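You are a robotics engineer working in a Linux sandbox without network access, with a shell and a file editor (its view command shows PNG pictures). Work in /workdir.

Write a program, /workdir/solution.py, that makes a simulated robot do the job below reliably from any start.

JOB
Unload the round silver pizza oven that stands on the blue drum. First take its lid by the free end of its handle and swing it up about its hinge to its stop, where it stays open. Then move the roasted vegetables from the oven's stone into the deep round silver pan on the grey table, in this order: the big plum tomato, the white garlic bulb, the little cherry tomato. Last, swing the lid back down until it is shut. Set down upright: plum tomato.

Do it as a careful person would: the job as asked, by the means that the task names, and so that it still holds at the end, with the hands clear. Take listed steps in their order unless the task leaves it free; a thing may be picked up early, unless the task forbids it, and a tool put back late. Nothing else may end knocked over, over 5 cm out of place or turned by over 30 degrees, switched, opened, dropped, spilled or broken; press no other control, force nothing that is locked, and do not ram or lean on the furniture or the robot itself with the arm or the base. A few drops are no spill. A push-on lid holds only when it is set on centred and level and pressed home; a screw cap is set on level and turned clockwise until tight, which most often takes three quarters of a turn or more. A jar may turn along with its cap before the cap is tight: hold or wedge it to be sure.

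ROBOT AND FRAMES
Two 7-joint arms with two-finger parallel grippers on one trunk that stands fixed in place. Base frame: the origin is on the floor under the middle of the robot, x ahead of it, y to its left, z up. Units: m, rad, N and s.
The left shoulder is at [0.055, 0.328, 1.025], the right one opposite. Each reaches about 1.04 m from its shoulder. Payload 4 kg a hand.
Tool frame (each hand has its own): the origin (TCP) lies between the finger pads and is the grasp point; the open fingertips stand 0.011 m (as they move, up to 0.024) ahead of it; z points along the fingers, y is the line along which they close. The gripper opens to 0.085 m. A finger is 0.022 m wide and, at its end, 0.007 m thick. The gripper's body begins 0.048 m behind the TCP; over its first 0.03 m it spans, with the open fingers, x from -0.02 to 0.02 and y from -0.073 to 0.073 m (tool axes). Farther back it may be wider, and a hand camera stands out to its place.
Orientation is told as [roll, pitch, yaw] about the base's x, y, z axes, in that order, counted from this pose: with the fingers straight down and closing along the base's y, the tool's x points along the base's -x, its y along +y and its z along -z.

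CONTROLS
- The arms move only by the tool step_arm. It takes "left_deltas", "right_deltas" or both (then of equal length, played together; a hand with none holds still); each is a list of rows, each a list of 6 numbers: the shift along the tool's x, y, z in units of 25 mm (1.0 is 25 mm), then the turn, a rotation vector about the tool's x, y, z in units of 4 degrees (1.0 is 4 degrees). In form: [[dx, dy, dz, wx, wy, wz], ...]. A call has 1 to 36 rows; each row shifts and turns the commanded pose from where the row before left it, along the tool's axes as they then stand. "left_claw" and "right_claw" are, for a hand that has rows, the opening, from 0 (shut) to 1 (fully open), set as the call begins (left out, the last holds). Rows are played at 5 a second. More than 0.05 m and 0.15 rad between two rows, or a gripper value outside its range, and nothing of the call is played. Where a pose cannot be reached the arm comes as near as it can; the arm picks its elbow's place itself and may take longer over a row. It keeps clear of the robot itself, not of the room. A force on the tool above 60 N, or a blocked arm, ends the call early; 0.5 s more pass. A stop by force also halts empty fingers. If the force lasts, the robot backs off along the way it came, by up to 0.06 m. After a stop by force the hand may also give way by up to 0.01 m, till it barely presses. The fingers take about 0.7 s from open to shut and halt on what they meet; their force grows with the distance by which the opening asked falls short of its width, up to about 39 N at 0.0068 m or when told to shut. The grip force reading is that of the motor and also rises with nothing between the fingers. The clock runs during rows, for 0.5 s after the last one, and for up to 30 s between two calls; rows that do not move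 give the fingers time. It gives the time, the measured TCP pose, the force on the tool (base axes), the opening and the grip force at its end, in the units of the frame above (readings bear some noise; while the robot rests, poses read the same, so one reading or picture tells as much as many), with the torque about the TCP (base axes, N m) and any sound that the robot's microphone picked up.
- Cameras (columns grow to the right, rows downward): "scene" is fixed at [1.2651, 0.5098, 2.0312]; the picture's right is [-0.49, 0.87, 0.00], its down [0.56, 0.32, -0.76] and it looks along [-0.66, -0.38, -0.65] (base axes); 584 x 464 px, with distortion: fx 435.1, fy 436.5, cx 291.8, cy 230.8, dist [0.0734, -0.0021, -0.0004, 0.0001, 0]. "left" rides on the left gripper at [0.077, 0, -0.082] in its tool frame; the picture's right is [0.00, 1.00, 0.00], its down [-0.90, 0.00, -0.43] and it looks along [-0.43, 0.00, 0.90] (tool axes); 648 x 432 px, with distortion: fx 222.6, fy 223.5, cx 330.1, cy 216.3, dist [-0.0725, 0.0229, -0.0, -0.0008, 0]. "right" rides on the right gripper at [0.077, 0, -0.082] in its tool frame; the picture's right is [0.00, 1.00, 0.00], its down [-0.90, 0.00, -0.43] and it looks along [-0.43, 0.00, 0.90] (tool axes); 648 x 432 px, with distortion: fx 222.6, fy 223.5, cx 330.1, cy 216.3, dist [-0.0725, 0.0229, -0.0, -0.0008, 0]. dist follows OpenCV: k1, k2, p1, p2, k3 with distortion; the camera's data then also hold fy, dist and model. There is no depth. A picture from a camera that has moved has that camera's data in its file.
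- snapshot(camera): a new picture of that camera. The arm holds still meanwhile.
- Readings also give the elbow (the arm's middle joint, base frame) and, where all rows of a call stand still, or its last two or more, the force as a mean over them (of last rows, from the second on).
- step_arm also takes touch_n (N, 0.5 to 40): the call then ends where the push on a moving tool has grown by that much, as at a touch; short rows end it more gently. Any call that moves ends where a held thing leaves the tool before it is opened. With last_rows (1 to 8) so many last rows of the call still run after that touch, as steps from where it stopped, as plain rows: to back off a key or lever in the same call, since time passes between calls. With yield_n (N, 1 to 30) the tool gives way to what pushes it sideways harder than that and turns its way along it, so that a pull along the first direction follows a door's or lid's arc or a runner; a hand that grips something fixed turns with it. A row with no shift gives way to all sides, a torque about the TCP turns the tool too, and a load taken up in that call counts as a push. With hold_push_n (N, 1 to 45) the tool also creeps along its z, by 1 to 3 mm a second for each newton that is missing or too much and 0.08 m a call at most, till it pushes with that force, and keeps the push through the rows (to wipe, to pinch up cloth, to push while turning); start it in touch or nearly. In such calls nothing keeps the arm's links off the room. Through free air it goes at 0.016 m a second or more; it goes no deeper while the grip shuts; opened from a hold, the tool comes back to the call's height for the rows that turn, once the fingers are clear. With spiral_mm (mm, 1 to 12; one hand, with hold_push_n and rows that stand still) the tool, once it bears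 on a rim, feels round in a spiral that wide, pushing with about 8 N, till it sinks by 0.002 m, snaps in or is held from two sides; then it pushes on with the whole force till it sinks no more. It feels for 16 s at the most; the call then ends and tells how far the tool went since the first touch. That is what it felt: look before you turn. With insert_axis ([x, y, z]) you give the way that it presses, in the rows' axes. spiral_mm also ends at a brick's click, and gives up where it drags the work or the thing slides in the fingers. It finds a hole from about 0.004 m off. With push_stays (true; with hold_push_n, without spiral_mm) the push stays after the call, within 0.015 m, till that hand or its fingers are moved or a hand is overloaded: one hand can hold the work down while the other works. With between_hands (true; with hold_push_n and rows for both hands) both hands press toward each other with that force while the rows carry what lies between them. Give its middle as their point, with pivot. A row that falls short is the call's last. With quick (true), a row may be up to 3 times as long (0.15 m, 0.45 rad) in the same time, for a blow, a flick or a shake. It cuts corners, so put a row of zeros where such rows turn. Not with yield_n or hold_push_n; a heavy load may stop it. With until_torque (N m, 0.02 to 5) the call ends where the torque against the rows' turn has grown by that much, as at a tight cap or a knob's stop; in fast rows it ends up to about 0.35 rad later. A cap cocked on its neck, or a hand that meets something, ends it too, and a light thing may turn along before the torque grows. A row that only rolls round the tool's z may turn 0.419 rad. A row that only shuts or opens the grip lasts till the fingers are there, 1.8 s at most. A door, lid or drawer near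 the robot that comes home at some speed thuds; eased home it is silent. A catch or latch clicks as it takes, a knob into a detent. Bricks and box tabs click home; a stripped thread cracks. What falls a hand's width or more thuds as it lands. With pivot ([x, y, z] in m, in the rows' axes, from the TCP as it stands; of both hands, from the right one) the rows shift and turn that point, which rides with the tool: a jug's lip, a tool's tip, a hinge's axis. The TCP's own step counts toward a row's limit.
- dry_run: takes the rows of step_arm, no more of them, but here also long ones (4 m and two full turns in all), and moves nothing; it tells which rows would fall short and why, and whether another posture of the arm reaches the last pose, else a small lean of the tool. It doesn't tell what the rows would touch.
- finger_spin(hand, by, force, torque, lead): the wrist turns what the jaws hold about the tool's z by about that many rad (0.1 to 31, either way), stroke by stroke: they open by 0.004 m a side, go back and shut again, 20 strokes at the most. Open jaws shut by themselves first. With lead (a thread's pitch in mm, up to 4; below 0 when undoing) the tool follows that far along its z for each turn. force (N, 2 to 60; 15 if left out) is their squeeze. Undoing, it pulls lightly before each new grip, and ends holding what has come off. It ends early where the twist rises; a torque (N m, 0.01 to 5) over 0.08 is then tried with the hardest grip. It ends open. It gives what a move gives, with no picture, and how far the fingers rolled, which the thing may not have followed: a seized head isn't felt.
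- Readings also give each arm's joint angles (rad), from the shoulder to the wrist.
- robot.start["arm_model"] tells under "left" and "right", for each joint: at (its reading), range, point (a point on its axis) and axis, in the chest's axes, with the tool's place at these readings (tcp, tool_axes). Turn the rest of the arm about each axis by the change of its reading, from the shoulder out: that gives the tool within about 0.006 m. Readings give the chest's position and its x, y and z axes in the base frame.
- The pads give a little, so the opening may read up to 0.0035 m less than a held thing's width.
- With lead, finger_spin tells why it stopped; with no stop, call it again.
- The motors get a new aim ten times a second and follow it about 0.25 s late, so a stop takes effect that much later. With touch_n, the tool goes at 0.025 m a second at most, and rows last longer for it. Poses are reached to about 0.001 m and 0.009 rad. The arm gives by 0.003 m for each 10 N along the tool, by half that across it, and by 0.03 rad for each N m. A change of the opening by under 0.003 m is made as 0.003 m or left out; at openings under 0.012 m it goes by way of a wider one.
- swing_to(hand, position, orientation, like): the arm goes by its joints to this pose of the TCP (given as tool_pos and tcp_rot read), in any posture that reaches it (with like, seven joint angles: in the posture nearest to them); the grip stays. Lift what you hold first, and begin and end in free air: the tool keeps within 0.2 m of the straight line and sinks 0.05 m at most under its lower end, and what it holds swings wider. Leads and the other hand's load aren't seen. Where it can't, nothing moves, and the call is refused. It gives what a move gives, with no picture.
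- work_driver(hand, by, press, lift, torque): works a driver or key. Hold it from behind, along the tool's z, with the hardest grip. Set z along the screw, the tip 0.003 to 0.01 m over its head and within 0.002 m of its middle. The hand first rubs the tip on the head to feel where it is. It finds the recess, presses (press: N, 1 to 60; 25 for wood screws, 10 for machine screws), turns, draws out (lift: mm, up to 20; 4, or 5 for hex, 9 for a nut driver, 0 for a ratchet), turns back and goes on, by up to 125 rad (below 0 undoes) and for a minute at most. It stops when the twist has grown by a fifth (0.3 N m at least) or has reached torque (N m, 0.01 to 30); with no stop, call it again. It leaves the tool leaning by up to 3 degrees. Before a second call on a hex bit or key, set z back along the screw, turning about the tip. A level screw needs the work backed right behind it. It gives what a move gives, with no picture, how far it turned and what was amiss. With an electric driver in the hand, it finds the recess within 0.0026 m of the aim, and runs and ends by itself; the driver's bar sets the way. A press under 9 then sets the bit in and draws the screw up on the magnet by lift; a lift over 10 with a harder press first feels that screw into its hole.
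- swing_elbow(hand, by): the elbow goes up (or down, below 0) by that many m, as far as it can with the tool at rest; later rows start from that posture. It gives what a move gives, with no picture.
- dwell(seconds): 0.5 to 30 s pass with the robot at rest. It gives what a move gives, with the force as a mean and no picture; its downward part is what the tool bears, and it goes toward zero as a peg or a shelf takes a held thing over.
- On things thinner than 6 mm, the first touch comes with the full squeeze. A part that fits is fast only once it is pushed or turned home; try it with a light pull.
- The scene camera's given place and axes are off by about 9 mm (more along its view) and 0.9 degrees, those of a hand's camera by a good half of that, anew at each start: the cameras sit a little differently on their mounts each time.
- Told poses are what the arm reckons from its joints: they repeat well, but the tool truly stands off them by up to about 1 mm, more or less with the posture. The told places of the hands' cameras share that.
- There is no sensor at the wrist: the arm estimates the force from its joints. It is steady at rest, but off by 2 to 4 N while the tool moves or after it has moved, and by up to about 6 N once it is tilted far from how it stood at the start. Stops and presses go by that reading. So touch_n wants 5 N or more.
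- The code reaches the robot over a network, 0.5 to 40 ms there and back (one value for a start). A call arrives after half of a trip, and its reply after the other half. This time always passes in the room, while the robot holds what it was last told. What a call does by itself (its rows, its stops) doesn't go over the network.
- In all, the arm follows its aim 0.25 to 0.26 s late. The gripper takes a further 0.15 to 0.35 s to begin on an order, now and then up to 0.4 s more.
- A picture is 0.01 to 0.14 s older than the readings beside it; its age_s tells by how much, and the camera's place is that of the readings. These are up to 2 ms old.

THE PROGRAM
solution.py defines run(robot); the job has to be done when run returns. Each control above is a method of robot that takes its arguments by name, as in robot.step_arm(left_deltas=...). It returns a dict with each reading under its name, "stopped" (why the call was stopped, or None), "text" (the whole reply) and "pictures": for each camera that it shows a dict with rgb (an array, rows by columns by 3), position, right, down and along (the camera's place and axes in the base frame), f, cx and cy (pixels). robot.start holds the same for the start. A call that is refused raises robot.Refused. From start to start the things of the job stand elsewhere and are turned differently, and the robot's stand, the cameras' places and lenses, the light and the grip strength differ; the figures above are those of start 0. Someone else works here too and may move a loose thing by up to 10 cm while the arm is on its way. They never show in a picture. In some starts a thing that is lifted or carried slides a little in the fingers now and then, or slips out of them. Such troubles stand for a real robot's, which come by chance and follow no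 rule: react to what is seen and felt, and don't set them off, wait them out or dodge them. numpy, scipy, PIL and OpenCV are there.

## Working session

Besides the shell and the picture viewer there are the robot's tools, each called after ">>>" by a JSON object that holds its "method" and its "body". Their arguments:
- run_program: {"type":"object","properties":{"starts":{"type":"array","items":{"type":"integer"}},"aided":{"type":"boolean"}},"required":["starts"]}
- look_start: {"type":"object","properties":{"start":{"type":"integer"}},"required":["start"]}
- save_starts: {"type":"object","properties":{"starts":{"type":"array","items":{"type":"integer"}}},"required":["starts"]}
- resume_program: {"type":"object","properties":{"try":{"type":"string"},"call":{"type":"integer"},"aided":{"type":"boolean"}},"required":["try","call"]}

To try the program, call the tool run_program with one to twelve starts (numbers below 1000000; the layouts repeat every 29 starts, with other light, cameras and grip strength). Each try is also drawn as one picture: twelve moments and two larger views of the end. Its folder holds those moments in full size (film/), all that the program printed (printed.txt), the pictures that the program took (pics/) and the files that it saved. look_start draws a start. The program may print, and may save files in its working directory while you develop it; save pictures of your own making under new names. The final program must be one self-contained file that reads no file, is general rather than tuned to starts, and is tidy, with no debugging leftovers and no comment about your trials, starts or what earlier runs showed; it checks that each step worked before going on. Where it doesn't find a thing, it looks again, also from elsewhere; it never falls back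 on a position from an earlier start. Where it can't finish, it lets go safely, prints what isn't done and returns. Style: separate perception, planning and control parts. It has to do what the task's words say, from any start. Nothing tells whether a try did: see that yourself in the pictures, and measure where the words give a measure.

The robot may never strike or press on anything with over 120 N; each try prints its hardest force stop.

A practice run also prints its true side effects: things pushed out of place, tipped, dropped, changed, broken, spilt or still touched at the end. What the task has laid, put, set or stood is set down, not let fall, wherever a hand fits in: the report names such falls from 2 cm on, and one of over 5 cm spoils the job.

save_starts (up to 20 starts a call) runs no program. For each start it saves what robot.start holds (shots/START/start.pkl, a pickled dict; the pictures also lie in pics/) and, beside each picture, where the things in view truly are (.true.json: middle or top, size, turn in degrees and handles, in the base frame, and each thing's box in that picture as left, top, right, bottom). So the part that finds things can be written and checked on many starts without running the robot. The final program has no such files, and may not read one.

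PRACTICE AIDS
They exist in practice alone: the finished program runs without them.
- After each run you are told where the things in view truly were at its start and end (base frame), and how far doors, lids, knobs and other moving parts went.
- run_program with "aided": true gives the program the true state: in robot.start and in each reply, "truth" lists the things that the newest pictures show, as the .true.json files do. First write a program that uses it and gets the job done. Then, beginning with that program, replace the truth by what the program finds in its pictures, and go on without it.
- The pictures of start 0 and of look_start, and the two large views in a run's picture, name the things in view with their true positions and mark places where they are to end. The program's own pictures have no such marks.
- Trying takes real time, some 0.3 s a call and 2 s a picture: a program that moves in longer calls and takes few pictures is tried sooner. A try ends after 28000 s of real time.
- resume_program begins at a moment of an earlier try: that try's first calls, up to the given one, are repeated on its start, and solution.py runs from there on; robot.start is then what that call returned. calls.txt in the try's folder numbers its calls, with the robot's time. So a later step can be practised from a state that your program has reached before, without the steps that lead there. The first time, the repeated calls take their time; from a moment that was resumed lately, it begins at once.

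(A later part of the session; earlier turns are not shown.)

```bash
cd /workdir; cat dev/p3_plan.py
```

```text
# ======================================================================================
# Planning
# ======================================================================================

# Spheres that cover the hand (x, y, z and radius in the tool frame) and one open finger.
HAND_SPHERES = np.array([
    [0, 0, -0.260, 0.055], [0, 0, -0.210, 0.044], [0, 0, -0.160, 0.044], [0, 0, -0.110, 0.046],
    [0.082, 0, -0.098, 0.028], [0.066, 0.025, -0.152, 0.030], [0.066, -0.025, -0.152, 0.030],
    [-0.04, 0, -0.100, 0.030], [0, 0.044, -0.066, 0.028], [0, -0.044, -0.066, 0.028]])
FINGER_SPHERES = np.array([[0, 0.055, -0.028, 0.018], [0, 0.047, -0.001, 0.012]])
LINK_RADII = np.array([0.058, 0.048, 0.058, 0.068, 0.058, 0.05, 0.042, 0.046, 0.056])
RADII = np.concatenate([LINK_RADII, HAND_SPHERES[:, 3], FINGER_SPHERES[:, 3], FINGER_SPHERES[:, 3]])
AMPLE = np.repeat([0.05, 0.03, 0.012], [len(LINK_RADII), len(HAND_SPHERES), 2 * len(FINGER_SPHERES)])
GROUND_GIVE = np.where(AMPLE < 0.02, 0.01, 0.0)      # the fingers are meant to come near the ground
ON_HAND = slice(len(LINK_RADII), None)
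WRIST_BACK, WRIST_REACH = 0.31, 0.733
ARM_WEIGHTS = 9.81 * np.array([1.98, 2.02, 1.17])    # N, lumped at the elbow, the wrist and the tool
SHOULDER_TORQUE = 32.0      # N m, the most that the shoulder's motor gives
LID_LOAD = 17.0             # N that the arm should have to spare when it raises the lid
LID_SECTION = np.array([[0.258, 1.08], [0.245, 1.19], [0.20, 1.212], [0.0, 1.212]])

HANDLE_GRIP = HANDLE_END + 0.028 * unit(HANDLE_ROOT - HANDLE_END)
HANDLE_GAP = 0.066          # opening with which the fingers come to the handle
STAND_OFF = 0.085           # length of the straight last part of an approach
CARRY_RISE = 0.07           # how far over the stone a vegetable is carried
TIP_CLEARANCE = 0.004       # fingertips over the ground when they close on a vegetable
PAN_PLAY = 0.022            # two sightings of the pan that differ by more mean that it has been moved
LEAST_EASE = 0.2
PAD_HALF_WIDTH = 0.011
DELIVERY_RANGES = ((-2.0, 2.0), (-0.12, 0.12), (-0.12, 0.12))
RULED_OUT = 20.0
FULL_TURN = (-3.3, 3.3)
TRAVEL_COST = 0.04 * np.array([1.0, 1.0, 0.7, 0.7, 0.5, 0.5, 0.3])


def rotation_between(start, end):
    """Rotation vectors, in the base's axes, that turn one set of axes into the other."""
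    turned = end @ np.swapaxes(start, -1, -2)
    sine = 0.5 * (turned[..., [2, 0, 1], [1, 2, 0]] - turned[..., [1, 2, 0], [2, 0, 1]])
    cosine = 0.5 * (np.trace(turned, axis1=-2, axis2=-1) - 1)
    return unit(sine) * np.arctan2(np.linalg.norm(sine, axis=-1), cosine)[..., None]


def glide(start, end, step, angle):
    """The poses after `start` on the straight way to `end`; a pose is (position, axes)."""
    shift, spin = end[0] - start[0], rotation_between(start[1], end[1])
    angles = np.linalg.norm(spin, axis=-1)
    count = int(max(np.linalg.norm(shift, axis=-1).max() / step, angles.max() / angle)) + 1
    return [(start[0] + share * shift, turn(spin, share * angles) @ start[1])
            for share in np.arange(1, count + 1) / count]


def backed(pose, distance):
    """The pose drawn back along the fingers."""
    return pose[0] - distance * pose[1][..., 2], pose[1]


def strain(ease):
    """The cost of moving with so little ease."""
    return 2 * (1 - np.sqrt(np.maximum(ease, LEAST_EASE))) + 4 * np.maximum(LEAST_EASE - ease, 0.0)


def tip_length(gap):
    """How far the fingertips stand ahead of the tool's origin."""
    return 0.011 + 0.013 * np.sqrt(max(1 - gap / FULL_GAP, 0.0))


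def hand_centres(position, axes, gap):
    finger = FINGER_SPHERES[:, :3] + [0.0, (gap - FULL_GAP) / 2, tip_length(gap) - tip_length(FULL_GAP)]
    local = np.concatenate([HAND_SPHERES[:, :3], finger, finger * [1, -1, 1]])
    return position[..., None, :] + local @ np.swapaxes(axes, -1, -2)


class Arm:
    """The kinematics of one arm; every method takes a stack of postures."""

    def __init__(self, start, side):
        model = start["arm_model"][side]
        chest, chest_axes = np.array(start["chest position"]), np.array(start["chest axes"])
        self.side = side
        self.known_joints = np.array(model["at"])
        self.low, self.high = np.array(model["range"]).T
        self.pivots = chest + np.array(model["point"]) @ chest_axes
        self.spindles = unit(np.array(model["axis"]) @ chest_axes)
        self.tool = chest + np.array(model["tcp"]) @ chest_axes
        self.tool_axes = Rotation.from_matrix((np.array(model["tool_axes"]) @ chest_axes).T).as_matrix()
        self.shoulder = self.pivots[1]
        self.crosses = np.array([np.cross(np.eye(3), spindle) for spindle in self.spindles])

    def forward(self, joints):
        """The tool's position and axes, and each joint's pivot and axis."""
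        change = (joints - self.known_joints)[..., None, None]
        turns = np.eye(3) + np.sin(change) * self.crosses + (1 - np.cos(change)) * (self.crosses @ self.crosses)
        axes, shift, pivots, spindles = np.eye(3)[None], np.zeros((len(joints), 3)), [], []
        for index, (pivot, spindle) in enumerate(zip(self.pivots, self.spindles)):
            pivots.append(axes @ pivot + shift)
            axes = axes @ turns[:, index]
            spindles.append(axes @ spindle)
            shift = pivots[-1] - axes @ pivot
        return axes @ self.tool + shift, axes @ self.tool_axes, np.stack(pivots, 1), np.stack(spindles, 1)

    def solve(self, joints, pose, rounds, slack=0.0):
        """Go towards a pose with the least joint motion, as the robot does.

        Returns the joints, the remaining miss and how far they are from a singular posture.
        """
        for _ in range(rounds + 1):
            reached = joints
            position, axes, pivots, spindles = self.forward(joints)
            moves = np.concatenate([np.cross(spindles, position[:, None] - pivots), 0.3 * spindles], axis=2)
            miss = np.concatenate([pose[0] - position, 0.3 * rotation_between(axes, pose[1])], axis=1)
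            gram = np.swapaxes(moves, 1, 2) @ moves
            step = (moves @ np.linalg.solve(gram + 2e-5 * np.eye(6), miss[..., None]))[..., 0]
            step /= np.maximum(2 * np.abs(step).max(axis=1, keepdims=True), 1.0)
            joints = np.clip(joints + step, self.low + slack, self.high - slack)
        return reached, np.linalg.norm(miss, axis=1), np.sqrt(np.abs(np.linalg.eigvalsh(gram)[:, 0]))

    def lift(self, joints):
        """The weight (N) that the tool can raise before the shoulder's motor is at its limit."""
        position, _, pivots, spindles = self.forward(joints)
        arms = np.stack([pivots[:, 3], pivots[:, 5], position], axis=1) - pivots[:, 1:2]
        levers = np.sum(np.cross(arms, UP) * spindles[:, 1:2], axis=-1)
        return (SHOULDER_TORQUE - np.abs(levers @ ARM_WEIGHTS)) / np.maximum(np.abs(levers[:, 2]), 0.1)

    def slack(self, joints):
        return np.minimum(joints - self.low, self.high - joints).min(axis=-1)

    def centres(self, joints, gap):
        """The centres of the spheres that cover the arm and its hand."""
        position, axes, pivots, _ = self.forward(joints)
        upper = np.linspace(pivots[:, 1], pivots[:, 3], 5, axis=1)[:, 1:]
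        fore = np.linspace(pivots[:, 3], pivots[:, 5], 6, axis=1)[:, 1:]
        return np.concatenate([upper, fore, hand_centres(position, axes, gap)], axis=1)


def outside(*excesses):
    """Signed distance to a shape, from how far a point exceeds it in each direction."""
    return np.sqrt(sum(np.maximum(e, 0) ** 2 for e in excesses)) + np.minimum(reduce(np.maximum, excesses), 0)


def box_distance(points, low, high):
    return outside(*(np.maximum(low[i] - points[..., i], points[..., i] - high[i]) for i in range(3)))


def segment_distance(points, start, end):
    way = end - start
    share = np.clip(np.sum((points - start) * way, axis=-1) / np.sum(way * way, axis=-1), 0.0, 1.0)
    return np.linalg.norm(points - start - share[..., None] * way, axis=-1)


@dataclass
class World:
    """What is known of the things; `doubt` is how far the oven may be off its place."""
    oven: Oven
    doubt: float = 0.0
    lid_angle: float = 0.0
    pan: np.ndarray = None
    vegetables: dict = field(default_factory=dict)

    def room_axes(self):
        return turn(UP, self.oven.place[2] + ROOM_TURN)

    def in_room(self, points):
        return (points - self.oven.centre) @ self.room_axes()

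    def table_middle(self):
        return self.oven.centre + self.room_axes() @ PAN_ZONE.mean(axis=0) * [1, 1, 0] + PAN_RIM_HEIGHT * UP

    def in_pan(self, thing):
        return (self.pan is not None and flat_distance(thing.centre, self.pan) < PAN_RADIUS - thing.kind.radius
                and thing.centre[2] < PAN_RIM_HEIGHT + thing.kind.radius)

    def grounds(self):
        """Where vegetables are meant to lie, as (middle, radius): the stone and the pan's floor."""
        return [(self.oven.point(STONE_HEIGHT * UP), STONE_RADIUS), (level(self.pan, PAN_FLOOR), PAN_FLOOR_RADIUS)]

    def stray_grounds(self):
        """Where they may come to lie if they fall: the table and the drum."""
        return [(level(self.table_middle(), TABLE_HEIGHT), 0.35), (self.oven.point(DRUM_HEIGHT * UP), DRUM_RADIUS)]

    def astray(self, kind):
        thing = self.vegetables.get(kind)
        return thing is not None and thing.centre[2] < STONE_HEIGHT and not self.in_pan(thing)

    def move_pan(self, centre):
        """Give the pan a new place; what lies in it goes along."""
        for kind, thing in self.vegetables.items():
            if self.in_pan(thing) and flat_distance(centre, self.pan) > PAN_PLAY:
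                self.vegetables[kind] = replace(thing, centre=thing.centre + centre - self.pan)
        self.pan = centre

    def distance(self, points, give=0.0):
        """How far the points are from everything but the robot, with the ground `give` lower."""
        room, height = self.in_room(points + np.multiply.outer(give, UP)), points[..., 2]
        distances = [box_distance(room, *box) for box in ROOM_BOXES]
        distances += [outside(flat_distance(room, post) - post[2], height - post[3]) for post in ROOM_POSTS]
        out = flat_distance(points, self.oven.centre)
        distances += [outside(out - FLANGE_OUTER - 0.01, height + give - STONE_HEIGHT),
                      outside(FLANGE_INNER - out, out - FLANGE_OUTER, height - FLANGE_HEIGHT)]
        shut = (self.oven.swung(points, -self.lid_angle) - self.oven.centre) @ self.oven.axes
        section = np.stack([np.hypot(shut[..., 0], shut[..., 1]), shut[..., 2]], axis=-1)
        distances += [segment_distance(section, a, b) - 0.011 for a, b in zip(LID_SECTION, LID_SECTION[1:])]
        distances.append(segment_distance(shut, 1.8 * HANDLE_ROOT - 0.8 * HANDLE_END, HANDLE_END) - HANDLE_RADIUS)
        if self.pan is None:
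            distances.append(box_distance(room, *PAN_ZONE))
        else:
            out = flat_distance(points, self.pan)
            distances += [outside(out - PAN_RADIUS, height + give - PAN_FLOOR),
                          outside(np.abs(out - PAN_RADIUS) - 0.008, height - PAN_RIM_HEIGHT)]
        distances += [np.linalg.norm(points - thing.centre, axis=-1) - thing.kind.radius - 0.006
                      for thing in self.vegetables.values()]
        return reduce(np.minimum, distances) - self.doubt

    def without(self, kind):
        return replace(self, vegetables={k: thing for k, thing in self.vegetables.items() if k is not kind})

    def in_sight(self, eyes, target):
        """Whether nothing stands between each eye and the target."""
        sure = replace(self, doubt=0.0, pan=self.table_middle(), vegetables={})
        return sure.distance(np.linspace(eyes, target, 16)[:-3]).min(axis=0) > 0.0


@dataclass
class Stage:
    """One key pose of a motion, for each of its alternatives, with the opening and the world there."""
    pose: tuple
    gap: float
    world: World
    load: float = 4.0

    def only(self, index):
        return replace(self, pose=(self.pose[0][index], self.pose[1][index]))


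@dataclass
class Plan:
    """A motion of one arm: the posture to begin in and its stages."""
    side: str
    joints: np.ndarray
    stages: list
    cost: float
    ease: float

    @property
    def poses(self):
        return [stage.pose for stage in self.stages]


def grip_offset(kind, axes):
    """Where in the tool frame to have a vegetable's middle: deep on the pads, the tips off the ground."""
    sine, cosine = np.abs(axes[:, 2, 0]), np.maximum(-axes[:, 2, 2], 0.05)
    spare = kind.waist - TIP_CLEARANCE
    from_side = np.minimum(spare / (sine + cosine) + 0.004 * (1 - sine) ** 4, PAD_HALF_WIDTH)
    from_tip = np.minimum((spare - from_side * sine) / cosine, 0.017)
    return np.stack([(from_side - PAD_HALF_WIDTH) * np.sign(axes[:, 2, 0]), np.zeros(len(axes)),
                     tip_length(2 * kind.radius) - from_tip], axis=-1)


def delivery(world, thing, carried, offset, choices):
    """The stages over the pan, on its floor and drawn back, and their costs.

    `offset` is the vegetable's middle in the tool frame; choices are a turn about the vertical
    and a place relative to the pan's middle. A leaning vegetable is righted on the way.
    """
    kind = thing.kind
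    spot = level(world.pan, PAN_FLOOR + kind.waist) + level(choices[:, 1:], 0.0)
    axes = turn(UP, choices[:, 0]) @ thing.righting() @ carried[1]
    down = (spot - (axes @ offset[..., None])[..., 0], axes)
    over = (level(down[0], 0.0) + carried[0] * UP, axes)
    lowest = (down[0][:, 2] + axes[:, 2, 2] * tip_length(2 * kind.radius)
              - np.abs(axes[:, 2, :2]) @ [PAD_HALF_WIDTH, kind.opening / 2 + 0.007])
    off_middle = flat_distance(spot, world.pan)
    costs = (0.1 * np.abs(choices[:, 0]) + 2 * off_middle + 100 * np.maximum(off_middle - 0.1, 0.0)
             + 100 * np.maximum(ROOM_BOXES[0, 0, 0] + 0.05 - world.in_room(spot)[:, 0], 0.0)
             + 1000 * np.maximum(PAN_FLOOR + 0.002 - lowest, 0.0))
    for other in world.vegetables.values():
        apart = flat_distance(spot, other.centre) - kind.radius - other.kind.radius
        costs += 30 * np.maximum(0.045 - apart, 0.0) + RULED_OUT * (apart < 0.015)
    return [Stage(pose, kind.opening, world) for pose in (over, down, backed(down, STAND_OFF))], costs


class Planner:
    """Finds motions for one arm.

    `idle` holds the sphere centres of the other arm, if it counts; `barred` lists postures to keep off.
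    """

    def __init__(self, arm, joints, idle, barred, random):
        self.arm, self.joints, self.idle, self.random = arm, joints, idle, random
        self.barred = np.reshape(barred, (-1, 7))

    # ---- judging postures ----

    def clearances(self, centres, world):
        """The free space round each sphere; the last ones are those of the hand."""
        distances = [world.distance(centres, GROUND_GIVE[-centres.shape[-2]:])]
        distances += [box_distance(centres, *box) for box in TRUNK_BOXES]
        distances.append(segment_distance(centres, self.arm.pivots[0] * [1, -1, 1], self.arm.shoulder * [1, -1, 1])
< truncated lines 301-309 >
...lf.clearances(centres, world)
        for start, end in ((level(self.arm.pivots[0], 0.8), self.arm.shoulder), (self.arm.shoulder, centres[:, 2:3])):
            own = segment_distance(centres[:, ON_HAND], start, end) - RADII[ON_HAND] - 0.06
            clear[:, ON_HAND] = np.minimum(clear[:, ON_HAND], own)
        return clear

    def allowed(self, joints):
        """Whether postures keep off the barred ones."""
        reach = np.minimum(0.7 * np.abs(self.joints - self.barred).max(axis=1), 0.35)
        return np.all(np.abs(joints[:, None] - self.barred).max(axis=2) >= reach, axis=1)

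    def ease(self, joints, miss, agility, stage):
        """From 0 to 1: how far postures are from collisions, joint limits and singularities."""
        room = (self.arm_clearances(joints, stage.gap, stage.world) / AMPLE).min(axis=1)
        ease = reduce(np.minimum, [room, (self.arm.slack(joints) - 0.11) / 0.25, (agility - 0.008) / 0.05, 1.0])
        return np.minimum(ease, np.maximum(1.5 - miss / 0.001, -1 - 20 * miss))

    # ---- searching among motions of the tool ----

    def hand_ease(self, stages):
        """The ease of each alternative as far as the hand's poses alone tell it."""
        ease = 1.0
        for stage in stages:
            wrist = np.linalg.norm(backed(stage.pose, WRIST_BACK)[0] - self.arm.shoulder, axis=1)
            room = self.clearances(hand_centres(*stage.pose, stage.gap), stage.world) / AMPLE[ON_HAND]
            ease = reduce(np.minimum, [ease, room.min(axis=1), (WRIST_REACH - wrist) / 0.03])
        return ease

    def follow(self, stages, joints):
        """The least ease and the greatest lack of strength (N) along each alternative, begun in these postures."""
        ease, lack = np.ones(len(joints)), np.maximum(stages[0].load - self.arm.lift(joints), 0.0)
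        for before, stage in zip(stages, stages[1:]):
            swinging = stage.world.lid_angle != before.world.lid_angle
            for pose in [stage.pose] if swinging else glide(before.pose, stage.pose, 0.055, 0.2):
                joints, miss, agility = self.arm.solve(joints, pose, 2)
                ease = np.minimum(ease, self.ease(joints, miss, agility, stage))
            lack = np.maximum(lack, stage.load - self.arm.lift(joints))
        return ease, lack

    def can_begin(self, plan):
        """Whether the arm stands at the plan's start, in a posture that serves about as well as its own."""
        position, axes, _, _ = self.arm.forward(self.joints[None])
        ease, lack = self.follow(plan.stages, np.array([self.joints, plan.joints]))
        return (np.linalg.norm(position[0] - plan.poses[0][0]) < 0.012
                and np.linalg.norm(rotation_between(axes[0], plan.poses[0][1])) < 0.05
                and ease[0] > 0.7 * LEAST_EASE and lack[0] < max(lack[1] + 0.7, 2.0))

    def search(self, build, low, high, from_here=False, posture_cost=None):
        """Good plans among the alternatives, the best first.

        build(choices) gives the stages and the costs for rows of choices between `low` and `high`.
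        With `from_here` the first stage is where the tool stands; else any posture may begin.
        """
        low, high = np.array(low, float), np.array(high, float)

        def varied(choices, spread, times):
            changes = self.random.normal(0.0, spread, (times,) + choices.shape) * (high - low)
            changes[0] = 0.0
            return np.clip(choices + changes, low, high).reshape(-1, len(low))

        choices = self.random.uniform(low, high, (600 if from_here else 2500, len(low)))
        for spread, times in ((0.1, 10), (0.04, 6), (0.0, 1))[2 * from_here:]:
            stages, costs = build(choices)
            costs = costs + strain(self.hand_ease(stages[from_here:])) + 0.7 * self.random.random(len(costs))
            choices = varied(choices[np.argsort(costs)[:120]], spread, times)
        joints = np.tile(self.joints, (len(choices), 1))
        if not from_here:
            joints = np.concatenate([joints, joints + self.random.normal(0.0, 0.6, joints.shape),
                                     self.random.uniform(self.arm.low, self.arm.high, (5 * len(joints), 7))])
            choices = np.tile(choices, (7, 1))
        for rounds, spread in ((25, 0.04), (6, 0.015), (6, None)):
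            stages, costs = build(choices)
            ease = 1.0
            if not from_here:
                joints, miss, agility = self.arm.solve(joints, stages[0].pose, rounds, 0.2)
                ease = self.ease(joints, miss, agility, stages[0]) - ~self.allowed(joints)
            onward, lack = self.follow(stages, joints)
            ease = np.minimum(ease, onward)
            costs = costs + strain(ease) + 0.2 * lack + 0.03 * lack ** 2 + np.abs(joints - self.joints) @ TRAVEL_COST
            costs = costs + (posture_cost(joints) if posture_cost else 0.0)
            best = np.argsort(costs)[:30]
            if spread is not None:
                choices = varied(choices[best], spread, 8)
                nudges = self.random.normal(0.0, 0.0 if from_here else 5 * spread, (len(choices), 7))
                nudges[:len(best)] = 0.0
                joints = np.tile(joints[best], (8, 1)) + nudges
        return [Plan(self.arm.side, joints[i], [stage.only(i) for stage in stages], costs[i], ease[i])
                for i in best if ease[i] > LEAST_EASE and costs[i] < RULED_OUT]

    # ---- the motions of the job ----

    def look(self, world, target, distances, rises, facing=None):
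        """Poses from which the hand's camera sees the target, at best from the side `facing`."""
        wary = replace(world, doubt=world.doubt + 0.02)

        def build(choices):
            distance, rise, around, roll = choices.T
            outward = heading(around) * np.cos(rise)[:, None] + np.outer(np.sin(rise), UP)
            eyes = target + outward * distance[:, None]
            axes = turn(outward, roll) @ frame(-outward, -UP) @ turn([1, 0, 0], -0.15) @ CAMERA_AXES.T
            costs = 2 * RULED_OUT * ~world.in_sight(eyes, target)
            return ([Stage((eyes - axes @ CAMERA_PLACE, axes), FULL_GAP, wary)],
                    costs + (0.0 if facing is None else 1 - heading(around) @ facing))

        return self.search(build, *zip(distances, rises, FULL_TURN, FULL_TURN))

    def rest(self, world):
        """Poses near the shoulder, away from the oven, the lid's sweep and the pan."""
        wary = replace(world, doubt=world.doubt + 0.04)
        outward = np.array([1.0, np.sign(self.arm.shoulder[1]), 1.0])

        def crowding(centres):
            return 3.0 * np.maximum(0.5 - self.aloofness(centres, world), 0.0)

        def build(choices):
            pose = (self.arm.shoulder + choices[:, :3] * outward,
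                    frame(level(choices[:, 3:5], -1.0), heading(choices[:, 5])))
            return ([Stage(pose, FULL_GAP, replace(wary, lid_angle=angle)) for angle in np.linspace(0, LID_STOP, 4)],
                    crowding(hand_centres(*pose, FULL_GAP)))

        return self.search(build, *zip((-0.2, 0.3), (-0.1, 0.35), (0.1, 0.45), (-0.5, 0.5), (-0.5, 0.5), FULL_TURN),
                           posture_cost=lambda joints: crowding(self.arm.centres(joints, FULL_GAP)))

    def aloofness(self, centres, world):
        """How far spheres keep from the space in which the other arm may have to work."""
        other = self.arm.shoulder * [1, -1, 1]
        places = [world.oven.centre, world.oven.point(HANDLE_END), world.table_middle()]
        return reduce(np.minimum, [segment_distance(level(centres, 0.0), level(other, 0.0), level(place, 0.0))
                                   for place in places]).min(axis=-1)

    def back_off(self, world, pose, gap, length=0.07):
        """The straight move that best leads the arm out of a tight place, or None."""
        ways = unit(np.concatenate([[UP, -pose[1][:, 2]], self.random.normal(size=(80, 3))]))
        joints = np.tile(self.joints, (len(ways), 1))
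        start = self.arm_clearances(joints[:1], gap, world)
        worst = np.zeros(len(ways))
        for distance in np.linspace(0.0, length, 5)[1:]:
            joints, miss, _ = self.arm.solve(joints, (pose[0] + distance * ways, pose[1]), 3, 0.1)
            clear = self.arm_clearances(joints, gap, world)
            worst = np.minimum(worst, (clear - np.minimum(start, 0.02)).min(axis=1) - miss)
        gain = np.minimum(clear.min(axis=1), 0.07) - start.min() + 10 * worst + 0.01 * ways[:, 2]
        return (pose[0] + length * ways[np.argmax(gain)], pose[1]) if gain.max() > 0 else None

    def swing_lid(self, world, end):
        """Approach the handle, swing the lid to the angle `end` and draw back.

        The fingers close across the handle, at best with one of them under it. The handle may
        turn between the pads where the arm can't follow it otherwise.
        """
        oven = world.oven
        along = oven.axes @ unit(HANDLE_END - HANDLE_ROOT)
        angles = np.linspace(world.lid_angle, end, int(abs(end - world.lid_angle) / np.radians(6.0)) + 2)
        load = LID_LOAD if end > 0 else LID_LOAD / 2

        def build(choices):
            roll, roll_slip, first_pitch, last_pitch = choices.T
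            end_on = np.maximum(np.abs(first_pitch), np.abs(last_pitch)) < np.radians(58.0)
            pivot = np.where(end_on, 0.018, 0.002)[:, None]
            stages, costs = [], 1.5 * np.abs(roll_slip) + np.where(end_on, 1.0, 2.0) * np.abs(last_pitch - first_pitch)
            for angle, share in zip(angles, np.linspace(0.0, 1.0, len(angles))):
                closing = turn(along, roll + share * roll_slip) @ oven.hinge_axis
                fingers = turn(closing, first_pitch + share * (last_pitch - first_pitch)) @ -along
                axes = turn(oven.hinge_axis, angle) @ frame(fingers, closing)
                stages.append(Stage((oven.lid_point(HANDLE_GRIP, angle) - pivot * axes[..., 2], axes), HANDLE_GAP,
                                    replace(world, lid_angle=angle, pan=None), load))
                costs = costs + 0.5 * (1 - np.abs(closing[:, 2])) / len(angles)
            return [replace(stages[0], pose=backed(stages[0].pose, STAND_OFF)), *stages,
                    replace(stages[-1], pose=backed(stages[-1].pose, STAND_OFF))], costs

        return self.search(build, *zip(FULL_TURN, (-1.1, 1.1), (-2.0, 2.0), (-2.0, 2.0)))

    def transfer(self, world, thing):
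        """Hover over a vegetable, take it, lift it, carry it over the pan, set it down, draw back.

        The fingers close level, and the hand leans so that its camera looks from above.
        """
        kind, world = thing.kind, world.without(thing.kind)
        ground = thing.centre[2] - kind.waist

        def build(choices):
            tilt, around = choices[:, :2].T
            fingers = heading(around) * np.sin(tilt)[:, None] - np.outer(np.cos(tilt), UP)
            axes = frame(fingers, heading(around - np.pi / 2))
            offset = grip_offset(kind, axes)
            grip = (thing.centre - (axes @ offset[..., None])[..., 0], axes)
            lifted = (grip[0] + (CARRY_RISE + max(PAN_RIM_HEIGHT - ground, 0.0)) * UP, axes)
            stages, costs = delivery(world, thing, lifted, offset, choices[:, 2:])
            return ([Stage(pose, kind.opening, world) for pose in (backed(grip, STAND_OFF), grip, lifted)] + stages,
                    costs + 0.5 * tilt ** 2)

        return self.search(build, *zip((-0.25, 1.35), FULL_TURN, *DELIVERY_RANGES))

    def set_down(self, world, thing, pose):
        """From the tool's pose now: carry the held vegetable over the pan, set it down, draw back."""
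        world = world.without(thing.kind)

        def build(choices):
            here = (np.tile(pose[0], (len(choices), 1)), np.tile(pose[1], (len(choices), 1, 1)))
            stages, costs = delivery(world, thing, here, (thing.centre - pose[0]) @ pose[1], choices)
            return ([Stage(here, 2 * thing.kind.radius, world)] + stages,
                    costs + 2 * flat_distance(here[0], stages[0].pose[0]))

        return self.search(build, *zip(*DELIVERY_RANGES), from_here=True)

    # ---- motions of the joints ----

    def route(self, world, goal, berth):
        """Postures that lead to the goal by straight moves of the joints, or None.

        The arm keeps `berth` off everything, or less near an end that is tighter than that.
        """
        ends = np.array([self.joints, goal])
        at_ends = self.arm_clearances(ends, FULL_GAP, world)
        at_ends = np.minimum(at_ends, np.maximum(at_ends.min(axis=1, keepdims=True), 0.016)) - 0.004

        def free(a, b):
            joints = np.linspace(a, b, int(np.abs(a - b).max() / 0.04) + 2)
            needed = (at_ends + berth * np.abs(joints[:, None] - ends).max(axis=2, keepdims=True)).min(axis=1)
            return (np.all(self.allowed(joints))
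                    and np.all(self.arm_clearances(joints, FULL_GAP, world) > np.minimum(needed, berth)))

        if free(*ends):
            return list(ends)
        trees = [[[end]] for end in ends]
        for attempt in range(1000):
            grown, other = trees[attempt % 2], trees[1 - attempt % 2]
            aim = np.clip(ends[0] + self.random.random() * (ends[1] - ends[0])
                          + self.random.normal(0.0, self.random.choice([0.5, 1.0, 2.0]), 7),
                          self.arm.low + 0.2, self.arm.high - 0.2)
            branch = min(grown, key=lambda way: np.linalg.norm(way[-1] - aim))
            bud = branch[-1] + unit(aim - branch[-1]) * min(self.random.uniform(0.2, 1.0),
                                                            np.linalg.norm(aim - branch[-1]))
            if not free(branch[-1], bud):
                continue
            grown.append(branch + [bud])
            facing = min(other, key=lambda way: np.linalg.norm(way[-1] - bud))
            if free(facing[-1], bud):
                return shortened((grown[-1] + facing[::-1])[::1 if attempt % 2 == 0 else -1], free)
        return None

    def hop(self, goal, longest=0.9):
        """The next posture towards the goal, so near that the tool's way there is nearly straight."""
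        way = goal - self.joints
        for count in range(int(np.abs(way).max() / longest) + 1, 30):
            tool = self.arm.forward(np.linspace(self.joints, self.joints + way / count, 9))[0]
            if (tool[:, 2].min() > min(tool[0, 2], tool[-1, 2]) - 0.025
                    and np.linalg.norm(tool - np.linspace(tool[0], tool[-1], 9), axis=1).max() < 0.1):
                break
        return self.joints + way / count


def shortened(way, free):
    """The way without the postures that can be left out."""
    kept, index = [way[0]], 0
    while index < len(way) - 1:
        index = next(i for i in range(len(way) - 1, index, -1) if i == index + 1 or free(way[index], way[i]))
        kept.append(way[index])
    return kept
```

```bash
cd /workdir; cat dev/p4_ctrl.py; cat dev/aid.py
```

```text
# ======================================================================================
# Control
# ======================================================================================

SIDES = ("left", "right")
TOOL_DOWN = np.diag([-1.0, 1.0, -1.0])
ROW_SHIFT, ROW_TURN, MOST_ROWS = 0.025, np.radians(4.0), 36
SIGHT_ERROR = 0.004         # so much of a held thing's seeming slide is put down to the camera


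class Trouble(Exception):
    """A step did not work out."""


def other_side(side):
    return SIDES[side == SIDES[0]]


class Rig:
    """The robot's controls and readings, in terms of poses."""

    def __init__(self, robot):
        self.robot = robot
        self.reading = dict(robot.start)
        self.arms = {side: Arm(robot.start, side) for side in SIDES}
        self.aims = {side: self.pose(side) for side in SIDES}
        self.finger_views = {side: [View(robot.start["pictures"][side])] for side in SIDES}
        self.mounts = {side: calibrate_mount(self.finger_views[side]) for side in SIDES}

    def pose(self, side):
        return (np.array(self.reading[f"{side}_tool_pos"]),
                Rotation.from_euler("xyz", self.reading[f"{side}_tcp_rot"]).as_matrix() @ TOOL_DOWN)

    def joints(self, side):
        return np.array(self.reading[f"{side}_joint angles"])

    def gap(self, side):
        return self.reading[f"{side}_finger_gap"]

    def holds(self, side):
        """Whether the fingers press on something."""
        return self.reading[f"{side}_grasp_force"] > 1.0 and self.gap(side) > 0.01

    def force(self, side):
        return np.array(self.reading[f"{side}_contact_force"])

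    def call(self, control, **arguments):
        """Run a control; returns why it was stopped, if it was."""
        try:
            self.reading.update(getattr(self.robot, control)(**arguments))
        except self.robot.Refused as refusal:
            raise Trouble(f"the robot refused {control}: {refusal}") from refusal
        return self.reading["stopped"]

    def scene_view(self):
        self.call("snapshot", camera="scene")
        return View(self.reading["pictures"]["scene"])

    def view(self, side):
        """A hand camera's view; the first few with open fingers also tell how the camera is mounted."""
        self.call("snapshot", camera=side)
        view = View(self.reading["pictures"][side], self.gap(side))
        if view.gap > FULL_GAP - 0.0005 and len(self.finger_views[side]) < 3:
            self.finger_views[side].append(view)
            self.mounts[side] = calibrate_mount(self.finger_views[side])
        return view.on_hand(self.mounts[side])

    def play(self, side, poses, step=0.03, angle=0.09, loaded=False, **options):
        """Move the tool straight through the poses; returns why it was stopped, if it was.

        A `loaded` tool stands off its commanded pose, so the rows then start from that one.
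        """
        here, rows = self.aims[side] if loaded else self.pose(side), []
        for goal in poses:
            for pose in glide(here, goal, step, angle):
                rows.append([*((pose[0] - here[0]) @ here[1] / ROW_SHIFT).tolist(),
                             *(rotation_between(here[1], pose[1]) @ here[1] / ROW_TURN).tolist()])
                here = pose
        self.aims[side] = here
        for first in range(0, len(rows), MOST_ROWS):
            stopped = self.call("step_arm", **{f"{side}_deltas": rows[first:first + MOST_ROWS]}, **options)
            if stopped:
                self.aims[side] = self.pose(side)
                return stopped
        return None

    def move(self, side, poses, **options):
        """Move through free air and make sure of having arrived."""
        stopped = self.play(side, poses, **options)
        miss = np.linalg.norm(self.pose(side)[0] - poses[-1][0])
        if stopped or miss > 0.012:
            raise Trouble(f"the {side} hand stayed {miss:.3f} m short of its goal ({stopped or 'out of reach'})")

    def set_gap(self, side, gap):
        """Open or shut the fingers and give them time; returns the opening they came to."""
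        self.call("step_arm", **{f"{side}_deltas": [[0.0] * 6] * 3,
                                 f"{side}_claw": float(np.clip(gap / FULL_GAP, 0.0, 1.0))})
        for _ in range(4):
            before = self.gap(side)
            if abs(before - gap) < 0.0007:
                break
            self.call("dwell", seconds=0.5)
            if abs(self.gap(side) - before) < 0.0005:
                break
        return self.gap(side)

    def swing(self, side, joints):
        """Go to a posture by the joints; returns whether the robot did so."""
        position, axes, _, _ = self.arms[side].forward(joints[None])
        angles = Rotation.from_matrix(axes[0] @ TOOL_DOWN).as_euler("xyz")
        try:
            return not self.call("swing_to", hand=side, position=position[0].tolist(),
                                 orientation=angles.tolist(), like=joints.tolist())
        except Trouble:
            return False


class Job:
    """The steps of the job, each with its checks and its further attempts."""

    def __init__(self, robot):
        self.rig = Rig(robot)
        self.random = np.random.default_rng(0)
        self.world = None
        self.resting = set()
        self.barred = {side: [] for side in SIDES}      # postures that the robot did not get to
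        self.way_back = []                              # poses that lead a held thing back to its rest
        self.unsettled = set()                          # vegetables taken up and not yet set down

    # ---- getting the arms about ----

    def planner(self, side, alone=False):
        rig, other = self.rig, other_side(side)
        idle = None if alone else rig.arms[other].centres(rig.joints(other)[None], rig.gap(other))[0]
        return Planner(rig.arms[side], rig.joints(side), idle, self.barred[side], self.random)

    def make_room(self, side):
        """Draw the hand out of a tight place by short straight moves."""
        for _ in range(3):
            planner, gap = self.planner(side), self.rig.gap(side)
            if planner.arm_clearances(planner.joints[None], gap, self.world)[0, ON_HAND].min() > 0.012:
                return
            pose = planner.back_off(self.world, self.rig.pose(side), gap)
            if pose is None:
                return
            self.rig.play(side, [pose], step=0.015)

    def travel(self, plan):
        """Bring the arm to where the plan begins; returns whether it can go on from there."""
        side = plan.side
        self.resting.discard(side)
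        for _ in range(6):
            self.make_room(side)
            planner = self.planner(side)
            way = planner.route(self.world, plan.joints, 0.04) or planner.route(self.world, plan.joints, 0.02)
            if way is None:
                return False
            as_planned = all(self.swing_towards(side, joints) for joints in way[1:])
            if self.planner(side).can_begin(plan):
                return True
            if as_planned:
                break
        return False

    def swing_towards(self, side, goal):
        """Go to a posture in hops; returns whether the arm kept to them."""
        while True:
            hop = self.planner(side).hop(goal)
            if not self.rig.swing(side, hop):
                self.barred[side].append(hop)
                return False
            if np.abs(self.rig.joints(side) - hop).max() > 0.12:
                return False
            if np.allclose(hop, goal):
                return True

    def rest(self, side):
        if side in self.resting:
            return
        for _ in range(3):
            if any(self.travel(plan) for plan in self.planner(side).rest(self.world)[:2]):
                self.resting.add(side)
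                return
        raise Trouble(f"the {side} arm finds no way to a resting place")

    def begin(self, design, purpose, sole=True):
        """Choose the better arm for a motion and bring it to the motion's start; returns the plan.

        design(planner) gives the plans. For a `sole` motion the other arm goes to rest first.
        """
        for _ in range(5):
            plans = []
            for side in SIDES:
                in_the_way = other_side(side) not in self.resting
                plans += [replace(plan, cost=plan.cost + 0.5 * in_the_way)
                          for plan in design(self.planner(side, alone=sole and in_the_way))]
            plans.sort(key=lambda plan: plan.cost)
            if plans and sole and other_side(plans[0].side) not in self.resting:
                side = plans[0].side
                self.rest(other_side(side))
                plans = design(self.planner(side))
            for plan in plans[:2]:
                if self.travel(plan):
                    if abs(self.rig.gap(plan.side) - plan.stages[0].gap) > 0.002:
                        self.rig.set_gap(plan.side, plan.stages[0].gap)
                    return plan
        raise Trouble(f"no arm finds a way {purpose}")

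    def let_go(self):
        """Lead whatever is held back to where it rested, open the fingers and draw back."""
        rig = self.rig
        for side in SIDES:
            if rig.holds(side) and self.way_back:
                rig.play(side, self.way_back[:-1], step=0.015, angle=0.06)
                rig.play(side, self.way_back[-1:], step=0.005, angle=0.06)
            if rig.gap(side) < 0.058:
                rig.set_gap(side, min(rig.gap(side) + 0.035, FULL_GAP))
                rig.play(side, [backed(rig.pose(side), STAND_OFF)], step=0.015)
        self.way_back = []

    # ---- finding things ----

    def look_at(self, target, distances, rises, facing=None):
        """A hand camera's view of the target; `facing` is the side to see it from at best."""
        plan = self.begin(lambda planner: planner.look(self.world, target, distances, rises, facing),
                          "to have a look", sole=False)
        return self.rig.view(plan.side)

    def locate_oven(self):
        """Spot the oven in the scene camera's picture, and make sure of it from near by."""
        for _ in range(2):
            for _, guess in spot_oven(self.rig.scene_view())[:3]:
                self.world, views = World(guess, doubt=0.045), []
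                for angle in (0.0, 0.8, -0.8):
                    views.append(self.look_at(guess.point([0.27, -0.08, 1.1]), (0.35, 0.5), (0.5, 1.2),
                                              turn(UP, angle) @ guess.front))
                    oven = find_shut_oven(views[-2:], guess)
                    if oven is not None:
                        self.world = World(oven)
                        return
        raise Trouble("the oven is not to be seen")

    def locate_pan(self):
        world = self.world
        for attempt in range(4):
            facing = heading(2.0 * attempt) if attempt else None
            view = self.look_at(world.table_middle(), (0.35, 0.55), (0.7, 1.5), facing)
            pan = find_pan(view, world.oven, world.table_middle(), 0.3)
            if pan is not None:
                world.move_pan(pan)
                return
        raise Trouble("the pan is not to be seen")

    def survey(self, view, held=None, lost=None):
        """Bring the places of the pan and the vegetables up to date; returns the vegetables that the view showed.

        One that is `lost` is also looked for on the table and on the drum.
        """
        world = self.world
        pan = find_pan(view, world.oven, world.pan, 0.13)
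        if pan is not None:
            world.move_pan(pan)
        kinds = [kind for kind in VEGETABLES if kind is not held]
        seen = find_vegetables(view, world.oven, world.grounds(), kinds)
        strays = [kind for kind in kinds if kind not in seen and (kind is lost or world.astray(kind))]
        seen.update(find_vegetables(view, world.oven, world.stray_grounds(), strays))
        world.vegetables.update(seen)
        return seen

    def locate(self, kind):
        """Look for a vegetable where it was last, then on the stone and in the pan, then round about."""
        world = self.world
        stone = world.oven.point(STONE_HEIGHT * UP)
        beside = level(world.oven.centre + DRUM_RADIUS * unit(level(world.pan - stone, 0.0)), DRUM_HEIGHT)
        last = [world.vegetables.pop(kind).centre] if kind in world.vegetables else []
        for target in last + [stone, world.pan]:
            if kind in self.survey(self.look_at(target, (0.28, 0.42), (0.7, 1.5))):
                return
        for attempt, target in enumerate([beside, world.table_middle(), stone, world.pan] * 2):
            if kind in self.survey(self.look_at(target, (0.25, 0.4), (0.6, 1.5), heading(2.4 * attempt)), lost=kind):
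                return
        raise Trouble(f"the {kind.name} is not to be seen")

    # ---- the lid ----

    def swing_lid(self, end):
        """Bring the lid to one end of its way."""
        for attempt in range(4):
            try:
                views = [self.rig.view(self.work_handle(end, 9.0 + 9.0 * attempt))]
            except Trouble as trouble:
                print(f"Trying the lid again: {trouble}")
                self.let_go()
                views = [self.rig.view(side) for side in SIDES]
            self.locate_lid(views)
            if abs(self.world.lid_angle - end) < LID_TOLERANCE:
                self.world.lid_angle = end
                return
        raise Trouble("the lid does not go to its end")

    def locate_lid(self, views):
        """See how far the lid stands open, in these views or else in new ones."""
        world = self.world
        for angle in (world.lid_angle, 0.0, LID_STOP, None):
            found = find_lid_angle(views, world.oven, world.lid_angle)
            if found is not None:
                world.lid_angle = found
                return
            if angle is not None:
                handle = world.oven.lid_point(HANDLE_END, angle)
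                views = [self.look_at(handle, (0.3, 0.5), (-0.2, 1.0), world.oven.front)]
        raise Trouble("the lid is not to be seen")

    def work_handle(self, end, firmness):
        """Take the handle, swing the lid, let go and draw back; returns the hand that did it."""
        rig, world = self.rig, self.world
        plan = self.begin(lambda planner: planner.swing_lid(world, end), "to swing the lid")
        side = plan.side
        shift = find_handle_shift(rig.view(side), world.oven, world.lid_angle)
        poses = [(position + shift, axes) for position, axes in plan.poses]
        rig.move(side, poses[:1])
        rig.move(side, poses[1:2], step=0.005, touch_n=15)
        if abs(rig.set_gap(side, 0.0) - 2 * HANDLE_RADIUS) > 0.005:
            raise Trouble("the fingers missed the handle")
        self.follow_arc(side, poses[1:-1], end, firmness)
        self.way_back = []
        rig.set_gap(side, HANDLE_GAP)
        rig.move(side, [backed(rig.pose(side), STAND_OFF)], step=0.02)
        return side

    def follow_arc(self, side, poses, end, firmness):
        """Lead the held handle along its arc, giving way sideways, till it bears on the end with `firmness` N."""
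        rig, oven = self.rig, self.world.oven
        sense = 1.0 if end > 0 else -1.0
        held = (oven.lid_point(HANDLE_GRIP, end) - poses[-1][0]) @ poses[-1][1]
        give = np.zeros(3)

        def advance(pose, step):
            nonlocal give
            stopped = rig.play(side, [(pose[0] + give, pose[1])], step=step, angle=0.06, loaded=True)
            if rig.gap(side) < 2 * HANDLE_RADIUS - 0.006:
                raise Trouble("the handle slipped out of the fingers")
            (position, axes), force = rig.pose(side), rig.force(side)
            self.world.lid_angle = float(np.clip(oven.lid_angle(position + axes @ held, HANDLE_GRIP), 0.0, LID_STOP))
            onward = sense * unit(np.cross(oven.hinge_axis, position - oven.hinge))
            sideways = force - onward * (force @ onward)
            give = give + 0.0002 * unit(sideways) * max(np.linalg.norm(sideways) - 6.0, 0.0)
            return stopped, -force @ onward

        def short_of_end(distance):
            angle = -sense * distance / np.linalg.norm((HANDLE_GRIP - HINGE)[::2])
            return oven.swung(poses[-1][0], angle), turn(oven.hinge_axis, angle) @ poses[-1][1]

        running = 0.0
        for pose in poses[1:-1] + [short_of_end(0.025)]:
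            self.way_back.insert(0, rig.pose(side))
            stopped, running = advance(pose, 0.017)
            if stopped and advance(pose, 0.006)[0]:
                raise Trouble("the lid does not move on")
        for distance in np.arange(0.02, -0.051, -0.005):
            before = rig.pose(side)[0]
            stopped, push = advance(short_of_end(distance), 0.003)
            if stopped or (np.linalg.norm(rig.pose(side)[0] - before) < 0.001 and push > max(running, 0.0) + firmness):
                break
        rig.play(side, [rig.pose(side)], step=0.005, loaded=True)

    # ---- the vegetables ----

    def settled(self, kind):
        thing = self.world.vegetables.get(kind)
        return (thing is not None and kind not in self.unsettled and self.world.in_pan(thing)
                and not (kind.upright and thing.lean() > np.radians(20.0)))

    def deliver(self, kind):
        """Bring one vegetable into the pan, from wherever it lies or comes to lie."""
        if self.world.pan is None:
            self.locate_pan()
        if kind not in self.world.vegetables:
            self.locate(kind)
        for _ in range(8):
            if self.settled(kind):
                return
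            try:
                self.set_down(self.pick_up(kind), kind)
            except Trouble as trouble:
                print(f"Trying the {kind.name} again: {trouble}")
                self.let_go()
                self.locate(kind)
        if not self.settled(kind):
            raise Trouble(f"the {kind.name} does not get into the pan")

    def pick_up(self, kind):
        """Take the vegetable and lift it; returns the plan that this began."""
        rig, world = self.rig, self.world
        for _ in range(4):
            planned = world.vegetables[kind]
            plan = self.begin(lambda planner: planner.transfer(world, planned), f"to the {kind.name}")
            if kind not in self.survey(rig.view(plan.side)):
                raise Trouble("it is not where it was")
            shift = world.vegetables[kind].centre - planned.centre
            if np.linalg.norm(shift) < 0.012:
                break
        else:
            raise Trouble("it does not stay in one place")
        side = plan.side
        hover, grip, lifted = ((position + shift, axes) for position, axes in plan.poses[:3])
        rig.move(side, [hover, backed(grip, 0.045)], step=0.02)
        rig.move(side, [grip], step=0.005, touch_n=8)
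        self.survey(rig.view(side))
        if np.linalg.norm(world.vegetables[kind].centre - planned.centre - shift) > 0.007:
            rig.move(side, [hover], step=0.015)
            raise Trouble("it does not lie between the fingers")
        self.unsettled.add(kind)
        self.way_back = [(grip[0] + 0.015 * UP, grip[1]), grip]
        rig.set_gap(side, kind.grip)
        self.check_hold(side)
        rig.move(side, [lifted], step=0.015)
        self.way_back.insert(0, lifted)
        self.check_hold(side)
        return plan

    def check_hold(self, side):
        if not self.rig.holds(side):
            raise Trouble("it is not between the fingers")

    def set_down(self, plan, kind):
        """Carry the held vegetable over the pan, lower it onto the pan's floor and let it go."""
        rig, world, side = self.rig, self.world, plan.side
        over = plan.poses[3]
        held = world.vegetables[kind]
        offset = (held.centre - self.way_back[-1][0]) @ self.way_back[-1][1]
        rig.move(side, [over], step=0.03, angle=0.08)
        self.way_back.insert(0, over)
        for _ in range(4):
            held = self.inspect(side, kind, offset)
            pan = world.pan
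            plans = self.planner(side).set_down(world, held, rig.pose(side))
            if not plans:
                raise Trouble("there is no way down into the pan")
            _, over, down, _ = plans[0].poses
            rig.move(side, [over, (down[0] + 0.025 * UP, down[1])], step=0.025)
            held = self.inspect(side, kind, offset)
            if flat_distance(world.pan, pan) < PAN_PLAY:
                break
            rig.move(side, [over], step=0.025)
        else:
            raise Trouble("the pan does not stay in one place")
        position, axes = rig.pose(side)
        drop = min(held.centre[2] - kind.waist - PAN_FLOOR - 0.001, position[2] - down[0][2] + 0.002)
        rig.play(side, [(position - drop * UP, axes)], step=0.004, touch_n=5)
        self.check_hold(side)
        self.way_back = []
        rig.set_gap(side, kind.opening)
        self.unsettled.discard(kind)
        world.vegetables[kind] = Vegetable(kind, level(held.centre, PAN_FLOOR + kind.waist))
        rig.move(side, [backed(rig.pose(side), STAND_OFF)], step=0.015)
        if kind not in self.survey(rig.view(side)):
            self.locate(kind)

    def inspect(self, side, kind, offset):
        """Look at the held vegetable and at the pan under it; returns the vegetable."""
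        self.check_hold(side)
        view, pose = self.rig.view(side), self.rig.pose(side)
        held = find_held(view, kind, pose, offset)
        self.survey(view.without(body_outline(kind, held.centre, view.position, 1.2)), held=kind)
        slide = held.centre - pose[0] - pose[1] @ offset
        return replace(held, centre=held.centre - unit(slide) * min(np.linalg.norm(slide), SIGHT_ERROR))

    def check_pan(self):
        """Look the pan over, and set right whatever is not as it should be."""
        seen = self.survey(self.look_at(self.world.pan, (0.28, 0.42), (0.9, 1.5)))
        for kind in VEGETABLES:
            if kind not in seen:
                self.locate(kind)
            self.deliver(kind)

    # ---- the whole job ----

    def open_oven(self):
        self.locate_oven()
        self.swing_lid(LID_STOP)

    def clear_hands(self):
        for side in SIDES:
            self.rest(side)

    def attempt(self, what, step, *arguments):
        """Do one step; if it fails, let go safely and tell so. Returns whether it is done."""
        try:
            step(*arguments)
            return True
        except Trouble as trouble:
            print(f"Not done: {what} ({trouble}).")
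        with suppress(Trouble):
            self.let_go()
        return False

    def run(self):
        if not self.attempt("opening the oven, and all that comes after it", self.open_oven):
            return
        done = [self.attempt(f"moving the {kind.name} into the pan", self.deliver, kind) for kind in VEGETABLES]
        done.append(all(done) and self.attempt("the last check of the pan", self.check_pan))
        done.append(self.attempt("shutting the lid", self.swing_lid, 0.0))
        done.append(self.attempt("bringing the hands to rest", self.clear_hands))
        if all(done):
            print("Done: the vegetables are in the pan and the lid is shut.")


def run(robot):
    Job(robot).run()

# ---------------- development only: truth in place of perception, and logging ----------------
import pickle as _pk, time as _tm
np.set_printoptions(precision=3, suppress=True, linewidth=200)
_T = {}; _LOG = []; _N = [0]
_call = Rig.call
def _logged(self, control, **a):
    _N[0] += 1; _j0 = self.joints(a['hand']) if control == 'swing_to' else 0
    try: r = _call(self, control, **a)
    except Trouble as t: print('TROUBLE refused', _N[0], control, _j0, np.array(a.get('like', 0)), t); raise
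    R = self.reading
    _T.update({t['name']: t for t in R.get('truth') or []})
    if control == 'snapshot':
        cam = a['camera']
        d = {k: v for k, v in R.items() if k not in ('pictures', 'arm_model')}
        d['picture'] = {k: v for k, v in R['pictures'][cam].items() if k != 'rgb'}; d['camera'] = cam; d['mount'] = getattr(self, 'mounts', {}).get(cam)
        import sys; f = sys._getframe(); names = []
        while f: names.append(f.f_code.co_name); f = f.f_back
        d['stack'] = names; d['n'] = _N[0]; _LOG.append(d); _pk.dump(_LOG, open('views.pkl', 'wb'))
        print(_N[0], 'snap', cam, names[3:6])
    else:
        h = a.get('hand') or next((k.split('_')[0] for k in a if k.endswith('_deltas')), None)
        if control == 'swing_to': print(_N[0], 'swing', h, 'dev', round(float(np.abs(self.joints(h) - a['like']).max()), 3), 't', R['time'], r or '', *(['from', _j0, 'like', np.array(a['like']), 'got', self.joints(h), 'elbow', np.linalg.norm(np.diff(self.arms[h].centres(np.array([self.joints(h), a['like']]), 0.08), axis=0), axis=-1).max().round(3)] if np.abs(self.joints(h) - a['like']).max() > 0.1 else []))
        elif h: print(_N[0], control, h, len(a[h + '_deltas']), a.get(h + '_claw', ''), 'p', self.pose(h)[0], 'lag', ((self.aims[h][0] - self.pose(h)[0]) * 1000).round(1), 'F', self.force(h), 'gap', self.gap(h), R[h + '_grasp_force'], 'lift %.1f' % self.arms[h].lift(self.joints(h)[None])[0], 't', R['time'], (r or '')[:70], R.get('sound', R.get('sounds', '')), R['text'][:R['text'].find('time')][:300] if np.linalg.norm(self.aims[h][0] - self.pose(h)[0]) > .008 and any(map(any, a[h + '_deltas'])) else '')
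    return r
Rig.call = _logged
_begin = Job.begin
def _b(self, design, purpose, sole=True):
    t = _tm.process_time(); p = _begin(self, design, purpose, sole); print('PLAN', p.joints, purpose, p.side, round(p.cost, 2), round(p.ease, 2), 'z', p.poses[0][1][:, 2], f'{_tm.process_time() - t:.1f}s'); return p
Job.begin = _b
_init = Job.__init__
def _i(self, robot):
    _init(self, robot); _T.update({t['name']: t for t in robot.start.get('truth') or []})
Job.__init__ = _i
def _true_oven():
    l = _T['pizza oven lid']; yaw = np.arctan2(l['axis'][1], l['axis'][0]) + np.pi / 2
    yaw = np.radians(127) + np.round((yaw - np.radians(127)) / (np.pi / 4)) * np.pi / 4
    c = np.array(l['pivot']) + 0.269 * heading(yaw); return Oven(c[0], c[1], yaw)
def _veg(kind):
    t = _T[kind.name]; c = np.array(t['centre'])
    if kind is GARLIC: c[2] -= 0.0255 - kind.waist
    return Vegetable(kind, c)

import builtins as _bi
_F = open('log.txt', 'w')
def print(*a):
    _bi.print(*a, file=_F, flush=True)
    if a and isinstance(a[0], str) and a[0][:3] in ('Try', 'TRO', 'lid', 'Not', 'Don'): _bi.print(*a)

def _spy(name, show):
    f = globals()[name]
    def g(*a):
        DBG[:] = []; DBG2[:] = []; t = _tm.process_time(); r = f(*a)
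        try: s = show(r, *a)
        except KeyError as e: s = f'{r} (no truth {e})'
        print('   ', name, s, f'{_tm.process_time() - t:.1f}s'); return r
    globals()[name] = g
def _err(k, c):
    return ((c - _veg(k).centre) * 1000).round(1) if k.name in _T else c
def _lean(k):
    c = np.array(_T[k.name]['corners']); n = unit(np.cross(c[1] - c[0], c[3] - c[0])); return round(float(np.degrees(np.arccos(abs(n[2])))))
_spy('find_shut_oven', lambda r, *a: f'{r and ((r.place - _true_oven().place) * [1000, 1000, 57.3]).round(1)} {np.round(DBG, 2)} guess {((a[1].place - _true_oven().place) * [1000, 1000, 57.3]).round(1)}')
_spy('find_handle_shift', lambda r, *a: f'{(r * 1000).round(1)} {np.round(DBG, 2)}')
_spy('find_lid_angle', lambda r, *a: f"{r and round(np.degrees(r), 1)} {np.round(DBG, 2)} true {_T['pizza oven lid']['now']}")
_spy('find_pan', lambda r, *a: f"{None if r is None else ((r - _T['deep pizza pan']['centre'])[:2] * 1000).round(1)} {np.round(DBG, 2)} true {_T['deep pizza pan']['centre']}")
_spy('find_vegetables', lambda r, *a: ' | '.join(f"{k.name[:4]} {s:.2f}" + (f" {_err(k, c)}" + (f' lean {np.degrees(r[k].lean()):.0f}/{_lean(k)}' if k.upright else '') if k in r else '') for k, s, c in DBG2) + (f" true {[_T.get(k.name, {}).get('centre') for k in VEGETABLES]}" if DBG2 else ''))
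_spy('find_held', lambda r, v, k, pose, off: f"{k.name[:4]} {_err(k, r.centre)} slid {((_veg(k).centre - pose[0] - pose[1] @ off) * 1000).round(1)} {[round(float(x[1]), 2) for x in DBG2]}" + (f' lean {np.degrees(r.lean()):.0f}/{_lean(k)}' if k.upright else ''))
```

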